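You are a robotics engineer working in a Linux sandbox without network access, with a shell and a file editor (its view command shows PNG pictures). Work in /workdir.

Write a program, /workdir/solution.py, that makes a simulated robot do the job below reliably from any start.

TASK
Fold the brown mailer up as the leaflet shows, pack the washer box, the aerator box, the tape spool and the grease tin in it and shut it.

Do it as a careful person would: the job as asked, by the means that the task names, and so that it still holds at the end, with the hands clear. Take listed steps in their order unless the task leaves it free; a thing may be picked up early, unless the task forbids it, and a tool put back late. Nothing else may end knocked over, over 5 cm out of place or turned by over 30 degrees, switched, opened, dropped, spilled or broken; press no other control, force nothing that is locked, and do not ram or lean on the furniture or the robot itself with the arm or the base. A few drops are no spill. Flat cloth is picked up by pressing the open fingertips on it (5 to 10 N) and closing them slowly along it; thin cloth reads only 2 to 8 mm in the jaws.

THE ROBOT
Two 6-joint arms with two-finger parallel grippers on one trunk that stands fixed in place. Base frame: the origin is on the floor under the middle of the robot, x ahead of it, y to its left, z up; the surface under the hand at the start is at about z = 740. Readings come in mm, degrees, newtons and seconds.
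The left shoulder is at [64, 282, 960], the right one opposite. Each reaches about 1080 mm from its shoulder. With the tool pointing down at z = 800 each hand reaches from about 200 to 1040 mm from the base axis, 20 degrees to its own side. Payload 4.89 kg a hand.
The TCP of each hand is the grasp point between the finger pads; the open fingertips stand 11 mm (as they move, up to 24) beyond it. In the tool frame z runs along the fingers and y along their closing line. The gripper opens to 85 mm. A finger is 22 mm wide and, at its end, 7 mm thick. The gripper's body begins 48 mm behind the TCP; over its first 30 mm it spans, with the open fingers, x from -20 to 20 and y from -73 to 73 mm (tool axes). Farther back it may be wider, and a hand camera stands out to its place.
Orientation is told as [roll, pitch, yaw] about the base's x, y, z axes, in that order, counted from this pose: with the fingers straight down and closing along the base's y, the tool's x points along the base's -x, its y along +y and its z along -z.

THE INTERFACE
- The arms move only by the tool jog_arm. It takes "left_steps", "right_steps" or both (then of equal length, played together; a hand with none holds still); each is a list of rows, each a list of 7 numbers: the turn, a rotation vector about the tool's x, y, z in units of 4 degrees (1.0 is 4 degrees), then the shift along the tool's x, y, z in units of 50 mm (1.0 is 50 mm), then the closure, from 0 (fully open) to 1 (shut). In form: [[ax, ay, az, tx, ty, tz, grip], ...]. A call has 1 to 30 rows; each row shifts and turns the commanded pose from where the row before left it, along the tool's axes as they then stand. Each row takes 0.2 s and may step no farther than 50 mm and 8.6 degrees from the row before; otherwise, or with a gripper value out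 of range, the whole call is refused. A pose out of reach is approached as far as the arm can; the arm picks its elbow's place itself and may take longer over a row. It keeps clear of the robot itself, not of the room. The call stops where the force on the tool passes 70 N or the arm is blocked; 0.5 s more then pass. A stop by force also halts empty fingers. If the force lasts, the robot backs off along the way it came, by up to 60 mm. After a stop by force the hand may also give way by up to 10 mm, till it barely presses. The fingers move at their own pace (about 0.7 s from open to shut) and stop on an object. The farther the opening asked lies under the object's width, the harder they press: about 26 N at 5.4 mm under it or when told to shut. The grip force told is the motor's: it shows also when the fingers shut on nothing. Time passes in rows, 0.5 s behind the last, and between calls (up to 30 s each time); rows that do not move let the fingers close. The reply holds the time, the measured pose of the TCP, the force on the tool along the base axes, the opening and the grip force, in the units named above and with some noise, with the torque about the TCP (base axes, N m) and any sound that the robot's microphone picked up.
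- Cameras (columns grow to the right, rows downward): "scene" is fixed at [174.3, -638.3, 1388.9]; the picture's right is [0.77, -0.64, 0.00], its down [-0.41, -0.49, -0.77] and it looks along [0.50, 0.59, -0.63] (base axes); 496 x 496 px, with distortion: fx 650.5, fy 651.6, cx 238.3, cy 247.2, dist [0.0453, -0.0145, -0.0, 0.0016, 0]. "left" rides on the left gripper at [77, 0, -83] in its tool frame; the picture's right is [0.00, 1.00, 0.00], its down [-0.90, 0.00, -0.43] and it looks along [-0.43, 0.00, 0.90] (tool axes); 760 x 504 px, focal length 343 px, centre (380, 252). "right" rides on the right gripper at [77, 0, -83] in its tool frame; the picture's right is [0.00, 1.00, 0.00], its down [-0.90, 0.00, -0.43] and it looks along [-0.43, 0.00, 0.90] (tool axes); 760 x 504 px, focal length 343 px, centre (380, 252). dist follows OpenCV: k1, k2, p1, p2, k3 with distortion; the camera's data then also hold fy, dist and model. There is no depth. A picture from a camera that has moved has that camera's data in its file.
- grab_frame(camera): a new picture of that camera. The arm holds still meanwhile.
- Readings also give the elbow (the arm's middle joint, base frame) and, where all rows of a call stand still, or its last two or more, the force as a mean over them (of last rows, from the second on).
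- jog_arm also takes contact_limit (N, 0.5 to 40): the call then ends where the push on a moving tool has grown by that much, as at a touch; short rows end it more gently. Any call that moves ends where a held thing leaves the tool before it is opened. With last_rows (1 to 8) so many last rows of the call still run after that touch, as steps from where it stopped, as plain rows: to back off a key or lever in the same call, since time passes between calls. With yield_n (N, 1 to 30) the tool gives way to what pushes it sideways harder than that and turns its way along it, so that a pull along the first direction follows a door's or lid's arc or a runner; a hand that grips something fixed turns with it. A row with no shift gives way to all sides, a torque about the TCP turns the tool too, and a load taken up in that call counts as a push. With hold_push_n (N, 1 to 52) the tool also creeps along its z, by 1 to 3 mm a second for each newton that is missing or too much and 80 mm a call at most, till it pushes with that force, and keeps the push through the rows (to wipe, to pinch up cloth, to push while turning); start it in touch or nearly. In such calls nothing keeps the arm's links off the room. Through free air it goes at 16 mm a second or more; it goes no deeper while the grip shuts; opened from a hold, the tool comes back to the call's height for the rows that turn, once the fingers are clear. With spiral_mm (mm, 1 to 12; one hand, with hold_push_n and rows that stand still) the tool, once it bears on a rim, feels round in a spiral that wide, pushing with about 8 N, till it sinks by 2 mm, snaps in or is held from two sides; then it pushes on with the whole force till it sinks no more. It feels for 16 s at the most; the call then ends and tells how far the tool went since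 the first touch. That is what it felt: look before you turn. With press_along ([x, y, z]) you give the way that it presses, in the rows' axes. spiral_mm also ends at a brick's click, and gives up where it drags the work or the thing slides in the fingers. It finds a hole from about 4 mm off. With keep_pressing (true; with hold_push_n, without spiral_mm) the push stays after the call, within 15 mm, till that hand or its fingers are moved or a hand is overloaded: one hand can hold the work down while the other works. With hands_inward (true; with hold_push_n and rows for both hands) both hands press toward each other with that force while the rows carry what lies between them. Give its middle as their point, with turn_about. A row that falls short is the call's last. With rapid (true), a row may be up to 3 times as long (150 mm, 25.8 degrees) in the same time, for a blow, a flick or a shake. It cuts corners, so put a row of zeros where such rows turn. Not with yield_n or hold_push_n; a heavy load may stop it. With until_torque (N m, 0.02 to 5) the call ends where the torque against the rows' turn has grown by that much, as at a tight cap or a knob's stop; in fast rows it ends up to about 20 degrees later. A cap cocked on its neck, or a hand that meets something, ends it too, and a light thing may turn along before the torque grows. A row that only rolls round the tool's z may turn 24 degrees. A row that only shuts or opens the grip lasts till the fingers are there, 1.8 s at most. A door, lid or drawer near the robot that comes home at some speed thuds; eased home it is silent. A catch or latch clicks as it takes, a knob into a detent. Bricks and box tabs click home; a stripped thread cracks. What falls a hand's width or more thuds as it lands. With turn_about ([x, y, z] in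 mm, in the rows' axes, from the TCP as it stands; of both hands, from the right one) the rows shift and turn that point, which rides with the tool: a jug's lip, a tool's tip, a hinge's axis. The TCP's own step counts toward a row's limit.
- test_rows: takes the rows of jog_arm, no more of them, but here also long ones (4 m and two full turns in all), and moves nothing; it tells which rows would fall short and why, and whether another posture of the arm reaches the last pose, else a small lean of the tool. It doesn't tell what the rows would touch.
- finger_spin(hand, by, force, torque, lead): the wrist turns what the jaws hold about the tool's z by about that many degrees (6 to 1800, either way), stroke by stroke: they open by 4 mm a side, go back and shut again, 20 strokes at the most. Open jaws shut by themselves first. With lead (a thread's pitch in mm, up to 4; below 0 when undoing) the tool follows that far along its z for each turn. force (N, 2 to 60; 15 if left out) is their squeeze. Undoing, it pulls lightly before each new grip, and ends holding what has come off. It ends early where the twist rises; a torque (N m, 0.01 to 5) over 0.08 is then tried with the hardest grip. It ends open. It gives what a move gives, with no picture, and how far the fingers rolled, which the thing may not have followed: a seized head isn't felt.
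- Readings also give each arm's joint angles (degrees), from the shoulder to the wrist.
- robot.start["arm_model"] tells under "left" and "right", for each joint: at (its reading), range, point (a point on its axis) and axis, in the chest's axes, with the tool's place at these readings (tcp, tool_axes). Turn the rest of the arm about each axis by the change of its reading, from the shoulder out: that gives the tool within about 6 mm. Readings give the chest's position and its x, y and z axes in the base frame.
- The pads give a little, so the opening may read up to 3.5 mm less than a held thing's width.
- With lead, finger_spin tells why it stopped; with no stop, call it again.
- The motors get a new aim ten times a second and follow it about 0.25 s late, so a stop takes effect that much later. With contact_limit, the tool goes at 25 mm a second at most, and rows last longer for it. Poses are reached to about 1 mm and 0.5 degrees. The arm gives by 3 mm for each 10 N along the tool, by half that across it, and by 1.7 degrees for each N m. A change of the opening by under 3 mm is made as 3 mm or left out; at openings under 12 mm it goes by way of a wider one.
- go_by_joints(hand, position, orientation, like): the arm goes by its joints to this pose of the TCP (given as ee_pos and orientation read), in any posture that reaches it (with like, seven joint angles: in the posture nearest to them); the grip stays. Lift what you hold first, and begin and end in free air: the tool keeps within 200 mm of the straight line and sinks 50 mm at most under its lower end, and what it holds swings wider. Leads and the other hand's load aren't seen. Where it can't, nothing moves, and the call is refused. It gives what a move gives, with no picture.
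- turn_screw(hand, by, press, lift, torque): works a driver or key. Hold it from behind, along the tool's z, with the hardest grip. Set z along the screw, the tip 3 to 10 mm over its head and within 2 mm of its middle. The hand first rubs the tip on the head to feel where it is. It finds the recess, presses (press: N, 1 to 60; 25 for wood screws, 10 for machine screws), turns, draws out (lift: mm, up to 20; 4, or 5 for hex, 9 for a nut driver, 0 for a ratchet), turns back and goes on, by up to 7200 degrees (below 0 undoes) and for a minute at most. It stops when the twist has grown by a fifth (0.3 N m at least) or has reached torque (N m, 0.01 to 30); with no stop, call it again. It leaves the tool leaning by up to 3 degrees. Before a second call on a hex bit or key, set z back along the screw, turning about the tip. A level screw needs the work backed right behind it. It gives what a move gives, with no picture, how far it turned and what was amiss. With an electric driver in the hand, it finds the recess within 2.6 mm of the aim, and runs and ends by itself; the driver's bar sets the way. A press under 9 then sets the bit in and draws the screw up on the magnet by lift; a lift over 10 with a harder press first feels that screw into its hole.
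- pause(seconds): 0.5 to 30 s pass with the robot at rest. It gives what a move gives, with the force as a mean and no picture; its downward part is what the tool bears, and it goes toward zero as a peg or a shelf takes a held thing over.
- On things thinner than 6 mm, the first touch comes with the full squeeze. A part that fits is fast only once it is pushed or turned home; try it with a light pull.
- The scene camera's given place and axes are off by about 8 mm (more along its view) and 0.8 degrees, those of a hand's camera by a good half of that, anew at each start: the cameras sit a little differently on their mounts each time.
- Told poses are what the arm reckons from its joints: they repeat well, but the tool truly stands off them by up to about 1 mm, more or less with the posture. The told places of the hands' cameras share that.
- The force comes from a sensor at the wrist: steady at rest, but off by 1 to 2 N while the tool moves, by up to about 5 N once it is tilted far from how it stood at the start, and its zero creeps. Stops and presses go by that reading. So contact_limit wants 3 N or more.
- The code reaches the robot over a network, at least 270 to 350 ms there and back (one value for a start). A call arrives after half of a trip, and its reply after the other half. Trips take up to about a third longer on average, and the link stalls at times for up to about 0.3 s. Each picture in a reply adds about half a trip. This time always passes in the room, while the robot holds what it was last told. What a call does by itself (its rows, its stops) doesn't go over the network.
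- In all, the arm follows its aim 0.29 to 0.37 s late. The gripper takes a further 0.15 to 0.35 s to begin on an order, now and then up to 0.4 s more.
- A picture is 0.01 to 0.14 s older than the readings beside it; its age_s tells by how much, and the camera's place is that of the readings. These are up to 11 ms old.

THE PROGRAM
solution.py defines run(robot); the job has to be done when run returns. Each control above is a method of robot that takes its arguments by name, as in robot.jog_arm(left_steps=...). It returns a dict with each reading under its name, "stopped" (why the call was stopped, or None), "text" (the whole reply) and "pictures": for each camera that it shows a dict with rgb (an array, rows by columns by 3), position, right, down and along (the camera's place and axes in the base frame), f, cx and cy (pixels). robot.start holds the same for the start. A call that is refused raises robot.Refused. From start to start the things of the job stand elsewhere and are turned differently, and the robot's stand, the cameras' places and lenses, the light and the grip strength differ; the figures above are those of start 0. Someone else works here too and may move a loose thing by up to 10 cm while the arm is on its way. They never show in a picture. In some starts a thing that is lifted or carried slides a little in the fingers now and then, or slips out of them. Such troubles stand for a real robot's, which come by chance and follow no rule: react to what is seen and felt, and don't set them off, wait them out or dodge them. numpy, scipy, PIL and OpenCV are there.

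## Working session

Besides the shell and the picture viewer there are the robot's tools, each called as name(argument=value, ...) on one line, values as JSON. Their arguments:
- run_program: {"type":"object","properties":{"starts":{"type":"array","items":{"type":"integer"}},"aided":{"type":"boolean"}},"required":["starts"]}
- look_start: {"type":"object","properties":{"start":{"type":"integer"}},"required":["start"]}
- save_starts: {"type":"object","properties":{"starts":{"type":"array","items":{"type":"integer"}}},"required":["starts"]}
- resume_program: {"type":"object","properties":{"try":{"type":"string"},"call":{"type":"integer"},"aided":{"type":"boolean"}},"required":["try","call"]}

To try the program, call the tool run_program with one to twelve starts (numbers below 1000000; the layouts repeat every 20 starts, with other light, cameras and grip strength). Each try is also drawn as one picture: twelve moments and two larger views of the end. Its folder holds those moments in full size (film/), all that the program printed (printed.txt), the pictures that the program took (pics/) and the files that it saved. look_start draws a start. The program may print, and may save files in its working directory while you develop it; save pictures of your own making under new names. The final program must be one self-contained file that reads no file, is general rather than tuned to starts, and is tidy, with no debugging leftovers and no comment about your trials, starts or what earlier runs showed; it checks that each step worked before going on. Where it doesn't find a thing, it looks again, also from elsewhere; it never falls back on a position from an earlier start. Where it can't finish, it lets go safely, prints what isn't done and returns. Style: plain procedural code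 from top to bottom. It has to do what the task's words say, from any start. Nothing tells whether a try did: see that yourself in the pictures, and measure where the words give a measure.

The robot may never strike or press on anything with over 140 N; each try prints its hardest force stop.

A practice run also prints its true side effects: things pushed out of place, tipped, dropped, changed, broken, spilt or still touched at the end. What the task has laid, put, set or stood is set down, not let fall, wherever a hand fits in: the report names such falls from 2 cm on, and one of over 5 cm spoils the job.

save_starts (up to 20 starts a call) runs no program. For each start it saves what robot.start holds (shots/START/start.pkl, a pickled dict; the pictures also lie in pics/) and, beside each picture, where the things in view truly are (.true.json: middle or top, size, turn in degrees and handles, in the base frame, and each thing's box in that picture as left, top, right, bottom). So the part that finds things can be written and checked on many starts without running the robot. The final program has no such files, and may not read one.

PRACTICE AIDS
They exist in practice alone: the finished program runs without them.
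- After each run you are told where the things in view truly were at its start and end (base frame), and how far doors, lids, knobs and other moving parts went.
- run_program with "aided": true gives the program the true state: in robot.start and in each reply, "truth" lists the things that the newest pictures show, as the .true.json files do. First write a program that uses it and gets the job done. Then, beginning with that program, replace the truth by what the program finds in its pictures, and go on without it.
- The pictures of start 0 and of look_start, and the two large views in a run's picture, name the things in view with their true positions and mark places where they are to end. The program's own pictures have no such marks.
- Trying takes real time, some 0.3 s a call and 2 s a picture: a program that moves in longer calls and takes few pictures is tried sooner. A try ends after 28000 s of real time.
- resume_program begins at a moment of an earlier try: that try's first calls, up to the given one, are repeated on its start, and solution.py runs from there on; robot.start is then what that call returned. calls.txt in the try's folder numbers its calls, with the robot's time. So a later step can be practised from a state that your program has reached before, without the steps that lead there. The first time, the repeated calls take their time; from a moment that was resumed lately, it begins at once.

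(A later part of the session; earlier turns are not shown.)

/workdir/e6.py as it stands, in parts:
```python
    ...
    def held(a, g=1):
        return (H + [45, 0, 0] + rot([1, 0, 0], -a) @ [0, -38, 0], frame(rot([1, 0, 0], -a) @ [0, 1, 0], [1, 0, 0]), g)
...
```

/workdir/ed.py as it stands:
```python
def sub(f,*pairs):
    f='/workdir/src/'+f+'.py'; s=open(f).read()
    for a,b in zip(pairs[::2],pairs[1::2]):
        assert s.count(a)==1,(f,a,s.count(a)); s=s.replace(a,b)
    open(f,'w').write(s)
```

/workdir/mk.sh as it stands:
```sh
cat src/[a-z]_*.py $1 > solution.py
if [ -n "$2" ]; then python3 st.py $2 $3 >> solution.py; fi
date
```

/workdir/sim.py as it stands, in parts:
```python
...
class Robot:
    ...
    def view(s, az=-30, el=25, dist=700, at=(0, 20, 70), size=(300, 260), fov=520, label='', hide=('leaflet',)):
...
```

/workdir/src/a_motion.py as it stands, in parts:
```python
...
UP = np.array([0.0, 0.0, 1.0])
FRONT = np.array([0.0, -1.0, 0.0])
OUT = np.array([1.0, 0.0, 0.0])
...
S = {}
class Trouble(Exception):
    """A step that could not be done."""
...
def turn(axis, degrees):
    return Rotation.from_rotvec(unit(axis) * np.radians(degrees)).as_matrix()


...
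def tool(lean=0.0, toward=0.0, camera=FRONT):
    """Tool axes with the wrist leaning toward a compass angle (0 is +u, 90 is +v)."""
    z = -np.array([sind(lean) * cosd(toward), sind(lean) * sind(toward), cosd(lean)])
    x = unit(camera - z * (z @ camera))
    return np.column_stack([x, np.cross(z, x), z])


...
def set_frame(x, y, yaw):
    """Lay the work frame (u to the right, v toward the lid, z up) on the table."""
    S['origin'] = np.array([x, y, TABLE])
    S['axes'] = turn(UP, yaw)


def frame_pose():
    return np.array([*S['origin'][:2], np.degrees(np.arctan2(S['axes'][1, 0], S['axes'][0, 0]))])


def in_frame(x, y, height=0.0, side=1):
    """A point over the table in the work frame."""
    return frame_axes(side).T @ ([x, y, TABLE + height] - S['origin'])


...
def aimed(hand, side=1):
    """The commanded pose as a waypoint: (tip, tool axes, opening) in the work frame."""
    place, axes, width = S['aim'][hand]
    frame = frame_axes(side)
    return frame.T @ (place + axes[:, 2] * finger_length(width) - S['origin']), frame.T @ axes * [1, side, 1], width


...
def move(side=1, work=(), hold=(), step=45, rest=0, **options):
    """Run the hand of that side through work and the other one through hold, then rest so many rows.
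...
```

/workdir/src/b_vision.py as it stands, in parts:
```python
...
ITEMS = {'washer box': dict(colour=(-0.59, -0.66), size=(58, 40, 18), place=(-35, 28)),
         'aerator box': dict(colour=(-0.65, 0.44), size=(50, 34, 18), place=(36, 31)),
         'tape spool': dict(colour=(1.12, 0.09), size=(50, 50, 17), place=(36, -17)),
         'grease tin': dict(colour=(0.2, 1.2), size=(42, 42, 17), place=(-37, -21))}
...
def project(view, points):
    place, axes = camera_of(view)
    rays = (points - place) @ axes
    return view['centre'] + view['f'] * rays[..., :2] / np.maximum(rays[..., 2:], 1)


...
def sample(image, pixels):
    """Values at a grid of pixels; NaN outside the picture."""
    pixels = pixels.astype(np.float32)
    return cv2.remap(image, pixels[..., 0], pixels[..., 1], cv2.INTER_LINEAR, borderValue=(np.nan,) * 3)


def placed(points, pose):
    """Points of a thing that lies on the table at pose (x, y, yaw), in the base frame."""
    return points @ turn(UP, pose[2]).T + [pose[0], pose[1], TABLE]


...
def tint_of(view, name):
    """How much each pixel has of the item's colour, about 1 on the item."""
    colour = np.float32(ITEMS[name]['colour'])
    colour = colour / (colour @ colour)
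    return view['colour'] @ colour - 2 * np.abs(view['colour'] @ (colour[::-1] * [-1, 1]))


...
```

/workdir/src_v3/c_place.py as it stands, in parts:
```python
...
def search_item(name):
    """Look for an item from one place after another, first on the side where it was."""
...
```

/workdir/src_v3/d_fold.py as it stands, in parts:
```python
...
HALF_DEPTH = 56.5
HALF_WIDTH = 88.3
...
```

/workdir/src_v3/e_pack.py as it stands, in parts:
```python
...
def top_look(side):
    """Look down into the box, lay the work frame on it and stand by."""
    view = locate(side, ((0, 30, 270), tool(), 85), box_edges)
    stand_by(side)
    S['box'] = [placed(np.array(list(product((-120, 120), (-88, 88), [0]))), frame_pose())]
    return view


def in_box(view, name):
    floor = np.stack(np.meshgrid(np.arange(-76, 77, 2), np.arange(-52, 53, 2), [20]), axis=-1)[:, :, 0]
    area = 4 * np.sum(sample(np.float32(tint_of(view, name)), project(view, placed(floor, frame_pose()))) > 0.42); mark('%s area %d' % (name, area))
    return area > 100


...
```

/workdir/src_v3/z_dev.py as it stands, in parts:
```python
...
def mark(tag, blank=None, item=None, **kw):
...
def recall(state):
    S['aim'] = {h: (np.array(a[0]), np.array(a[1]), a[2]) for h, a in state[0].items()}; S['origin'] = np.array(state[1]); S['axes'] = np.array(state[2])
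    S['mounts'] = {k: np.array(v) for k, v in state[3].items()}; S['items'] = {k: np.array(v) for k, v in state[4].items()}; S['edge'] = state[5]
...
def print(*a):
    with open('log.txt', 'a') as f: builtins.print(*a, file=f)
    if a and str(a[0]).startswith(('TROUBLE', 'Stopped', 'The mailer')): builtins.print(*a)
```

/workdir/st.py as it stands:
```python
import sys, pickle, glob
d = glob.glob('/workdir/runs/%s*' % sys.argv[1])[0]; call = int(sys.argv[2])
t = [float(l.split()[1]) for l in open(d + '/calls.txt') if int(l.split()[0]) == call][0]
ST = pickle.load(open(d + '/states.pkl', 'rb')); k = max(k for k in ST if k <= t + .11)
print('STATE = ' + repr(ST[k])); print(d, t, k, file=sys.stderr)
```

```bash
cd /workdir && python3 - <<'E'
from ed import sub
sub('b_vision','''def tint_of(view, name):
    """How much each pixel has of the item's colour, about 1 on the item."""
    colour = np.float32(ITEMS[name]['colour'])
    colour = colour / (colour @ colour)
    return view['colour'] @ colour - 2 * np.abs(view['colour'] @ (colour[::-1] * [-1, 1]))
''','''def tint_of(colours, name, ground=0):
    """How much each pixel has of the item's colour: 0 on the ground, about 1 on the item."""
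    way = np.float32(ITEMS[name]['colour']) - ground
    way = way / (way @ way)
    return (colours - ground) @ way - 2 * np.abs((colours - ground) @ (way[::-1] * [-1, 1]))
''',"tint = tint_of(view, name)","tint = tint_of(view['colour'], name)",
'''CARD = np.array([0.19, 0.27])

# For each item: its colour, its size and its place (u, v) on the floor of the box.''','''# For each item: its colour, its size and its place (u, v) on the floor of the box.''')
sub('e_pack','''    area = 4 * np.sum(sample(np.float32(tint_of(view, name)), project(view, placed(floor, frame_pose()))) > 0.42); mark('%s area %d' % (name, area))
''','''    colours = sample(view['colour'], project(view, placed(floor, frame_pose())))
    area = 4 * np.sum(tint_of(colours, name, np.nanmedian(colours, axis=(0, 1))) > 0.42); mark('%s area %d' % (name, area))
''','''    if in_box(top_look(held[0]), name):
        del S['items'][name]
        return True
    search_item(name)
    return False
''','''    if not in_box(top_look(held[0]), name):
        search_item(name)
        if np.any(np.abs(in_frame(*S['items'][name][:2])[:2]) > [HALF_WIDTH, HALF_DEPTH]):
            return False
    del S['items'][name]
    return True
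''','''    view = top_look(1)
    for name in ITEMS:
        if not in_box(view, name):
            raise Trouble('the %s is not to be seen in the box' % name)
''','')
E
grep -n "CARD" src/*.py; grep -E " 1(2[6-9]|3[0-4])\.[0-9] s" runs/041_start88/calls.txt
cat > r10.py <<'E'
def main():
    recall(STATE); set_frame(0, 0, 0)
    pose = np.array([531.3, -25.6, -45.4]); middle = turn(UP, -67)
    camera = min((OUT, -OUT, FRONT, -FRONT), key=lambda c: (middle @ c)[0])
    reach = np.array([138.5, 59, 0]) + ([11, 7, 0] if camera[0] else [7, 11, 0])
    axes = turn(UP, pose[2])
    corners = [np.array([*np.sign(axes.T @ (aimed(h)[0] - [pose[0], pose[1], 0]))[:2], 0]) for h in ('right', 'left')]
    def at(corner, slack, height): return ([pose[0], pose[1], height] + axes @ ((reach + slack) * corner), axes @ tool(camera=camera), 0)
    print(corners, at(corners[0], 7, 70)[0] - aimed('right')[0], at(corners[1], 7, 70)[0] - aimed('left')[0])
    def go(tag, f, **k):
        move(work=f(corners[0]), hold=f(corners[1]), **k)
        if tag: mark(tag)
    for k in range(6):
        go('all', lambda c: [at(c, 7, 8), (*at(c, 7, -2), 5), (*at(c, 0.3, -2), 4)])
        go('', lambda c: [at(c, 4, 0), at(c, 7, 70)])
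    for k in range(6):
        go('down', lambda c: [at(c, 7, 8), (*at(c, 7, -2), 5)])
        go('in', lambda c: [(*at(c, 0.3, -2), 4)])
        go('', lambda c: [at(c, 4, 0), at(c, 7, 70)])
E
```

```text
70 126.2 s jog_arm
71 126.5 s grab_frame
72 127.0 s grab_frame
73 130.6 s jog_arm
74 130.9 s grab_frame
75 131.4 s grab_frame
76 133.5 s jog_arm
```

```bash
cd /workdir && sh mk.sh r10.py 041_start88 75
```

```text
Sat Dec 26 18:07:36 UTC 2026/workdir/runs/041_start88 131.4 130.6
```

resume_program(try="041_start88", call=75, aided=true)

```text
start 88: the program ran to its end; ended at 181 s after 30 calls; force stops 1, the hardest at 70 N; side effects: none; picture: runs/042_start88/film.png
truly, at the start (base frame, mm): brown mailer middle [531.0, -25.0, 741.0], turned -45.0 degrees; washer box middle [596.0, 263.0, 749.0], turned 40.0 degrees; brown mailer inside top [534.0, -23.0, 743.0], turned -45.0 degrees; aerator box middle [522.0, -269.0, 749.0], turned -148.0 degrees; tape spool middle [518.0, 362.0, 748.0], turned -90.0 degrees; grease tin middle [458.0, -202.0, 748.0], turned -99.0 degrees; brown mailer right front ear middle [547.0, -165.0, 741.0], turned to -0.0 degrees (shut 90.0, open 0.0); brown mailer right outer wall middle [615.0, -111.0, 741.0], turned to -0.0 degrees (shut 90.0, open 0.0); brown mailer front wall middle [469.0, -87.0, 741.0], turned to 0.0 degrees (shut 90.0, open 0.0); brown mailer right wall top middle [640.0, -135.0, 741.0], turned to 0.0 degrees (shut 90.0, open 0.0); brown mailer right inner wall middle [664.0, -160.0, 741.0], turned to 0.0 degrees (shut 90.0, open 0.0); brown mailer left lid wing middle [585.0, 169.0, 741.0], turned to 0.0 degrees (shut 90.0, open 0.0); brown mailer left back ear middle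 [515.0, 114.0, 741.0], turned to 0.0 degrees (shut 90.0, open 0.0); brown mailer right back ear middle [670.0, -43.0, 741.0], turned to 0.0 degrees (shut 90.0, open 0.0); brown mailer left wall top middle [422.0, 85.0, 741.0], turned to 0.0 degrees (shut 90.0, open 0.0); brown mailer left outer wall middle [446.0, 60.0, 741.0], turned to -0.0 degrees (shut 90.0, open 0.0)
truly, at the end (base frame, mm): brown mailer middle [531.0, -25.0, 741.0], turned -45.0 degrees; brown mailer inside top [534.0, -23.0, 743.0], turned -45.0 degrees; aerator box middle [595.0, -410.0, 749.0], turned -90.0 degrees; grease tin middle [490.0, -410.0, 748.0], turned -100.0 degrees; brown mailer left back ear middle [515.0, 114.0, 741.0], turned to 0.0 degrees (shut 90.0, open 0.0); brown mailer right front ear middle [547.0, -165.0, 741.0], turned to -0.0 degrees (shut 90.0, open 0.0); brown mailer left wall top middle [422.0, 85.0, 741.0], turned to 0.0 degrees (shut 90.0, open 0.0); brown mailer right wall top middle [640.0, -135.0, 741.0], turned to 0.0 degrees (shut 90.0, open 0.0); brown mailer left outer wall middle [446.0, 60.0, 741.0], turned to -0.0 degrees (shut 90.0, open 0.0); brown mailer right outer wall middle [615.0, -111.0, 741.0], turned to -0.0 degrees (shut 90.0, open 0.0); brown mailer left inner wall middle [398.0, 109.0, 741.0], turned to 0.0 degrees (shut 90.0, open 0.0); brown mailer right inner wall middle [664.0, -160.0, 741.0], turned to 0.0 degrees (shut 90.0, open 0.0); brown mailer left lid wing middle [585.0, 169.0, 741.0], turned to 0.0 degrees (shut 90.0, open 0.0); brown mailer back wall middle [594.0, 37.0, 741.0], turned to -0.0 degrees (shut 90.0, open 0.0); brown mailer front wall middle [469.0, -87.0, 741.0], turned to 0.0 degrees (shut 90.0, open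 0.0); brown mailer left front ear middle [392.0, -8.0, 741.0], turned to -0.0 degrees (shut 90.0, open 0.0)
truly, parts that move: brown mailer right front ear turns from 90 (shut) to 0 (open) degrees: -0 at the start, -0 to -0 on the way, -0 at the end; brown mailer right outer wall turns from 90 (shut) to 0 (open) degrees: -0 at the start, -0 to -0 on the way, -0 at the end; brown mailer front wall turns from 90 (shut) to 0 (open) degrees: 0 at the start, 0 to 0 on the way, 0 at the end; brown mailer right wall top turns from 90 (shut) to 0 (open) degrees: 0 at the start, 0 to 0 on the way, 0 at the end; brown mailer right inner wall turns from 90 (shut) to 0 (open) degrees: 0 at the start, 0 to 0 on the way, 0 at the end; brown mailer left lid wing turns from 90 (shut) to 0 (open) degrees: 0 at the start, 0 to 0 on the way, 0 at the end; brown mailer left back ear turns from 90 (shut) to 0 (open) degrees: 0 at the start, 0 to 0 on the way, 0 at the end; brown mailer right back ear turns from 90 (shut) to 0 (open) degrees: 0 at the start, 0 to 0 on the way, 0 at the end
```

```bash
cd /workdir; cat runs/042_start88/log.txt | cut -c1-150
```

```text
[array([ 1., -1.,  0.]), array([-1.,  1.,  0.])] [0.38160354 0.01593499 0.        ] [-0.060402   -0.12573114  0.        ]
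133.9 all      lF[0 4 8]e4 rF[-1 -3 6]e2  | 531 -25 y-45.0 t0
137.6 all      lF[-0 6 8]e3 rF[-1 -3 6]e2  | 531 -25 y-45.0 t0
141.5 all      lF[0 5 7]e4 rF[-1 -4 6]e2  | 531 -25 y-45.0 t0
145.2 all      lF[1 5 7]e4 rF[-1 -2 6]e2  | 531 -25 y-45.0 t0
149.0 all      lF[0 5 8]e4 rF[-1 -3 6]e3  | 531 -25 y-45.0 t0
152.3 MOVE ENDED stopped in row 6 (left hand): the force on the tool passed its limit at 70 N (the readings are from after the stop); the commanded po
152.3 all       | 531 -25 y-45.0 t0 STOP stopped in row 6 (left hand): the force on the tool passed i
155.4 down     lF[-2 1 7]e2 rF[-2 0 6]e2  | 531 -25 y-45.0 t0
156.9 in       lF[-0 4 8]e3 rF[-2 -3 6]e2  | 531 -25 y-45.0 t0
160.0 down     lF[0 1 5]e2 rF[-3 0 6]e2  | 531 -25 y-45.0 t0
161.5 in       lF[0 4 8]e3 rF[-0 -4 6]e3  | 531 -25 y-45.0 t0
164.6 down     lF[-2 1 7]e2 rF[-1 0 6]e2  | 531 -25 y-45.0 t0
166.1 in       lF[-0 4 7]e3 rF[-0 -3 6]e3  | 531 -25 y-45.0 t0
169.2 down     lF[-2 1 5]e2 rF[1 -0 5]e2  | 531 -25 y-45.0 t0
170.7 in       lF[-1 3 6]e3 rF[-0 -3 5]e3  | 531 -25 y-45.0 t0
173.8 down     lF[-1 0 6]e3 rF[-2 0 5]e2  | 531 -25 y-45.0 t0
175.2 in       lF[-0 6 9]e3 rF[0 -3 6]e3  | 531 -25 y-45.0 t0
178.4 down     lF[-2 1 5]e3 rF[-1 0 6]e2  | 531 -25 y-45.0 t0
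179.8 in       lF[-0 5 8]e3 rF[-1 -3 6]e3  | 531 -25 y-45.0 t0
```

```bash
cd /workdir && python3 - <<'E'
s=open('r10.py').read(); s=s[:s.index('    for k in range(6):')]
s+='''    for k in range(30):
        go('', lambda c: [at(c, 7, 8), (*at(c, 7, 3), 5), (*at(c, 7, -2), 1.7), (*at(c, 0.3, -2), 4)])
        go('', lambda c: [at(c, 4, 0), at(c, 7, 70)])
    mark('slow done')
    for k in range(20):
        go('', lambda c: [at(c, 7, 8), (*at(c, 7, -2), 5), (*at(c, 0.3, -2), 4)])
        go('', lambda c: [at(c, 4, 0), at(c, 7, 70)])
    mark('fast done')
'''
open('r10.py','w').write(s)
E
sh mk.sh r10.py 041_start88 75
```

```text
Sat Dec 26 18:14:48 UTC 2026/workdir/runs/041_start88 131.4 130.6
```

resume_program(try="041_start88", call=75, aided=true)

```text
start 88: the program ran to its end; ended at 332 s after 100 calls; force stops 0; side effects: none; picture: runs/043_start88/film.png
truly, at the start (base frame, mm): brown mailer middle [531.0, -25.0, 741.0], turned -45.0 degrees; washer box middle [596.0, 263.0, 749.0], turned 40.0 degrees; brown mailer inside top [534.0, -23.0, 743.0], turned -45.0 degrees; aerator box middle [522.0, -269.0, 749.0], turned -148.0 degrees; tape spool middle [518.0, 362.0, 748.0], turned -90.0 degrees; grease tin middle [458.0, -202.0, 748.0], turned -99.0 degrees; brown mailer right front ear middle [547.0, -165.0, 741.0], turned to -0.0 degrees (shut 90.0, open 0.0); brown mailer right outer wall middle [615.0, -111.0, 741.0], turned to -0.0 degrees (shut 90.0, open 0.0); brown mailer front wall middle [469.0, -87.0, 741.0], turned to 0.0 degrees (shut 90.0, open 0.0); brown mailer right wall top middle [640.0, -135.0, 741.0], turned to 0.0 degrees (shut 90.0, open 0.0); brown mailer right inner wall middle [664.0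, -160.0, 741.0], turned to 0.0 degrees (shut 90.0, open 0.0); brown mailer left lid wing middle [585.0, 169.0, 741.0], turned to 0.0 degrees (shut 90.0, open 0.0); brown mailer left back ear middle [515.0, 114.0, 741.0], turned to 0.0 degrees (shut 90.0, open 0.0); brown mailer right back ear middle [670.0, -43.0, 741.0], turned to 0.0 degrees (shut 90.0, open 0.0); brown mailer left wall top middle [422.0, 85.0, 741.0], turned to 0.0 degrees (shut 90.0, open 0.0); brown mailer left outer wall middle [446.0, 60.0, 741.0], turned to -0.0 degrees (shut 90.0, open 0.0)
truly, at the end (base frame, mm): brown mailer middle [531.0, -25.0, 741.0], turned -45.0 degrees; brown mailer inside top [534.0, -23.0, 743.0], turned -45.0 degrees; aerator box middle [595.0, -410.0, 749.0], turned -90.0 degrees; tape spool middle [595.0, 410.0, 748.0], turned -90.0 degrees; grease tin middle [490.0, -410.0, 748.0], turned -100.0 degrees; brown mailer right front ear middle [547.0, -165.0, 741.0], turned to -0.0 degrees (shut 90.0, open 0.0); brown mailer left back ear middle [515.0, 114.0, 741.0], turned to 0.0 degrees (shut 90.0, open 0.0); brown mailer right wall top middle [640.0, -135.0, 741.0], turned to 0.0 degrees (shut 90.0, open 0.0); brown mailer left wall top middle [422.0, 85.0, 741.0], turned to 0.0 degrees (shut 90.0, open 0.0); brown mailer left inner wall middle [398.0, 109.0, 741.0], turned to 0.0 degrees (shut 90.0, open 0.0); brown mailer right inner wall middle [664.0, -160.0, 741.0], turned to 0.0 degrees (shut 90.0, open 0.0); brown mailer right outer wall middle [615.0, -111.0, 741.0], turned to -0.0 degrees (shut 90.0, open 0.0); brown mailer left outer wall middle [446.0, 60.0, 741.0], turned to -0.0 degrees (shut 90.0, open 0.0); brown mailer left lid wing middle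 [585.0, 169.0, 741.0], turned to 0.0 degrees (shut 90.0, open 0.0); brown mailer front wall middle [469.0, -87.0, 741.0], turned to 0.0 degrees (shut 90.0, open 0.0); brown mailer back wall middle [594.0, 37.0, 741.0], turned to -0.0 degrees (shut 90.0, open 0.0)
truly, parts that move: brown mailer right front ear turns from 90 (shut) to 0 (open) degrees: -0 at the start, -0 to -0 on the way, -0 at the end; brown mailer right outer wall turns from 90 (shut) to 0 (open) degrees: -0 at the start, -0 to -0 on the way, -0 at the end; brown mailer front wall turns from 90 (shut) to 0 (open) degrees: 0 at the start, 0 to 0 on the way, 0 at the end; brown mailer right wall top turns from 90 (shut) to 0 (open) degrees: 0 at the start, 0 to 0 on the way, 0 at the end; brown mailer right inner wall turns from 90 (shut) to 0 (open) degrees: 0 at the start, 0 to 0 on the way, 0 at the end; brown mailer left lid wing turns from 90 (shut) to 0 (open) degrees: 0 at the start, 0 to 0 on the way, 0 at the end; brown mailer left back ear turns from 90 (shut) to 0 (open) degrees: 0 at the start, 0 to 0 on the way, 0 at the end; brown mailer right back ear turns from 90 (shut) to 0 (open) degrees: 0 at the start, 0 to 0 on the way, 0 at the end
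```

```bash
cd /workdir; cat runs/043_start88/log.txt | cut -c1-120
```

```text
[array([ 1., -1.,  0.]), array([-1.,  1.,  0.])] [0.38160354 0.01593499 0.        ] [-0.060402   -0.12573114  0.        
256.0 slow done lF[0 0 -1]e6 rF[0 1 -1]e5  | 531 -25 y-45.0 t0
331.5 fast done lF[0 -1 -1]e9 rF[-0 1 0]e8  | 531 -25 y-45.0 t0
```

```bash
cd /workdir && python3 - <<'E'
from ed import sub
sub('c_place',"([at(c, route[0], 7, 8), (*at(c, route[0], 7, -2), 5), (*at(c, route[0], 0.3, -2), 4)] for c in corners)",
"([at(c, route[0], 7, 8), at(c, route[0], 7, 3), (*at(c, route[0], 7, -2), 1.7), (*at(c, route[0], 0.3, -2), 4)]\n                       for c in corners)",
"        # A tab that comes back over the table's edge can catch on it: go back a little and lead it over again.\n","        # Where the card or a fingertip catches, go back a little and lead it on again.\n",
"move(work=[right[now]], hold=[left[now]], step=4)","move(work=[right[now]], hold=[left[now]], step=2)")
import glob,re,numpy as np
for run in sorted(glob.glob('runs/038_*')+glob.glob('runs/041_*')):
    pos={}; ev=[]; lines=open(run+'/log.txt').read().split('\n'); prev=''
    for l in lines:
        m=re.match(r' *([\d.]+) saw [\d.]+ (\w+) \((\S+) (\S+) (\S+)\) err (\S+) (\S+)',l)
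        if m:
            p=np.array([float(m[3]),float(m[4])]); n=m[2]
            if n in pos and np.linalg.norm(p-pos[n])>9 and 'set aside' not in prev: ev.append('%s %s %s'%(m[1],n,(p-pos[n]).astype(int)))
            if np.hypot(float(m[6]),float(m[7]))>6: ev.append('%s ERR %s %s %s'%(m[1],n,m[6],m[7]))
            pos[n]=p
        if 'missed' in l: ev.append(l.split()[0]+' missed')
        m=re.match(r' *([\d.]+) refit \S+ by \[(.*?)\]',l)
        if m and np.abs(np.array(m[2].split(),float)).max()>4: ev.append('%s refit %s'%(m[1],m[2]))
        m=re.match(r' *([\d.]+) hover (\S+) .*err (\S+) (\S+)',l)
        if m and float(m[2])<.5: ev.append('%s hover %s'%(m[1],m[2]))
        prev=l
    print(run[5:],'; '.join(ev))
E
```

```text
038_start60 82.0 missed; 83.9 aera [ -9 -91]
038_start66 
038_start67 62.9 missed; 64.9 aera [ 55 -10]
038_start69 
038_start70 207.8 refit -4.5 -0.   0.3
038_start72 
038_start75 87.0 missed; 89.1 grea [-76  39]
038_start77 
041_start81 
041_start82 79.8 missed; 81.7 tape [65 54]
041_start83 615.6 aera [-108  373]; 628.9 missed
041_start84 623.7 missed; 625.8 grea [93 33]
041_start85 
041_start88 571.9 missed; 573.7 tape [71  0]
041_start91 
041_start93 557.5 wash [ -49 -370]
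041_start94 601.7 aera [-206  191]
041_start96 82.1 missed; 84.0 tape [ -4 -76]
041_start98 
041_start99 
```

```bash
cd /workdir && cat > clean.py <<'E'
import glob, re, ast
s = ''.join(open(f).read() for f in sorted(glob.glob('/workdir/src/[a-y]_*.py')))
s = re.sub(r'(?m)^ *mark\(.*\)\n', '', s)
s = re.sub(r'(?m); mark\(.*\)$', '', s)
s = re.sub(r'\n+(# -{5,})', r'\n\n\n\1', s)
assert 'mark(' not in s and 'truth' not in s and 'open(' not in s
ast.parse(s)
open('/workdir/solution.py', 'w').write(s)
E
python3 clean.py; python3 -m pyflakes solution.py 2>&1 | head; wc solution.py; awk 'length>132{print NR": "length}' solution.py | tr '\n' ' '; python3 - <<'E'
import re
s=open('/workdir/solution.py').read()
for n in re.findall(r'(?m)^(?:def )?([A-Za-z_]+)(?:\(| =)',s):
    if len(re.findall(r'\b%s\b'%n,s))<2: print('unused',n)
E
```

```text
python3.13: No module named pyflakes
 1224  6892 53011 solution.py
144: 134 367: 141 567: 135 582: 134 700: 133 710: 138 790: 137 793: 134 795: 177 813: 138 920: 163 926: 150 951: 147 985: 139 1160: 147 
```

```bash
cd /workdir && for n in 144 367 567 582 700 710 790 793 795 813 920 926 951 985 1160; do sed -n ${n}p solution.py; done
```

```text
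                rows.append([*map(float, swing), *map(float, axes.T @ (to_place - place) / 50), float(np.clip(1 - width / 85, 0, 1))])
            values = least_squares(lambda v: np.r_[weight * misfit(v, matches), (v - usual) / spread], values, x_scale=spread, method='lm').x
        found.append((room - abs(wrap(yaw + angle + 90, 180)) / (8 if too_far(name) else 50) - 3 * (size < length), angle, size, room))
        return (in_frame(x, y, height, side), turn(UP, wrap(side * (yaw + angle - frame_pose()[2]), 180)) @ tool(pitch, -90), opening)
        right, left = ([at(c, route[0], 7, 8), at(c, route[0], 7, 3), (*at(c, route[0], 7, -2), 1.7), (*at(c, route[0], 0.3, -2), 4)]
            now = np.argmin([np.linalg.norm(a[0] - tip_of('right')) + np.linalg.norm(b[0] - tip_of('left')) for a, b in zip(right, left)])
        point = about_u(HALF_DEPTH, angle, radius, 45) + np.interp(angle, [10, 90], [12, 9.5]) * np.array([0, sind(angle), -cosd(angle)])
    move(work=[behind(a, np.interp(a, [95, 140], [197, 52])) for a in (*np.linspace(12, 130, 20), *np.linspace(134, 155, 7))], rest=2)
    move(work=[*(behind(a, 52)[:1] + (low(55), 0) for a in (145, 130, 115, 100, 85)), ((110, 120, 90), low(40), 0), ((220, 110, 150), low(25), 0), shifted(CLEAR, [20, 20, 10])])
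    move(work=[((200, 60, 180), tool(10), 0), shifted(start, [40, 40, 130]), shifted(start, [0, 10, 70]), shifted(start, 25 * UP), start],
    point = [HALF_WIDTH, np.interp(angle, [25, 65], [-41, -12]), 1.5] + turn([0, -1, 0], angle) @ [np.interp(angle, [5, 12, 45, 76], [124, 116, 116, 82]), 0, -1.5]
    move(side, work=[shifted(start, [45, 0, 70]), shifted(start, [45, 0, 2])], hold=[wall_hold(SLACK + a / 4, tilt=a) for a in np.linspace(0, 24, 6)])
    move(side, work=[shifted(CLEAR, 40 * OUT), shifted(behind_side_wall(30), [60, 0, 40]), *(behind_side_wall(a) for a in np.linspace(30, 76, 7))])
    move(side, work=[((220, 130, 150), axes, 0), ((40, 120, 130), axes, 0), ((40, 80, 130), axes, 0), ((40, 46, 130), axes, 0, 8)], rest=3)
    move(side, hold=[shifted(front_hold(70, 30, 30), -90 * OUT), front_hold(60, 30, 20), front_hold(36, 30), front_hold(0, 30), front_hold(0, 16)])
```

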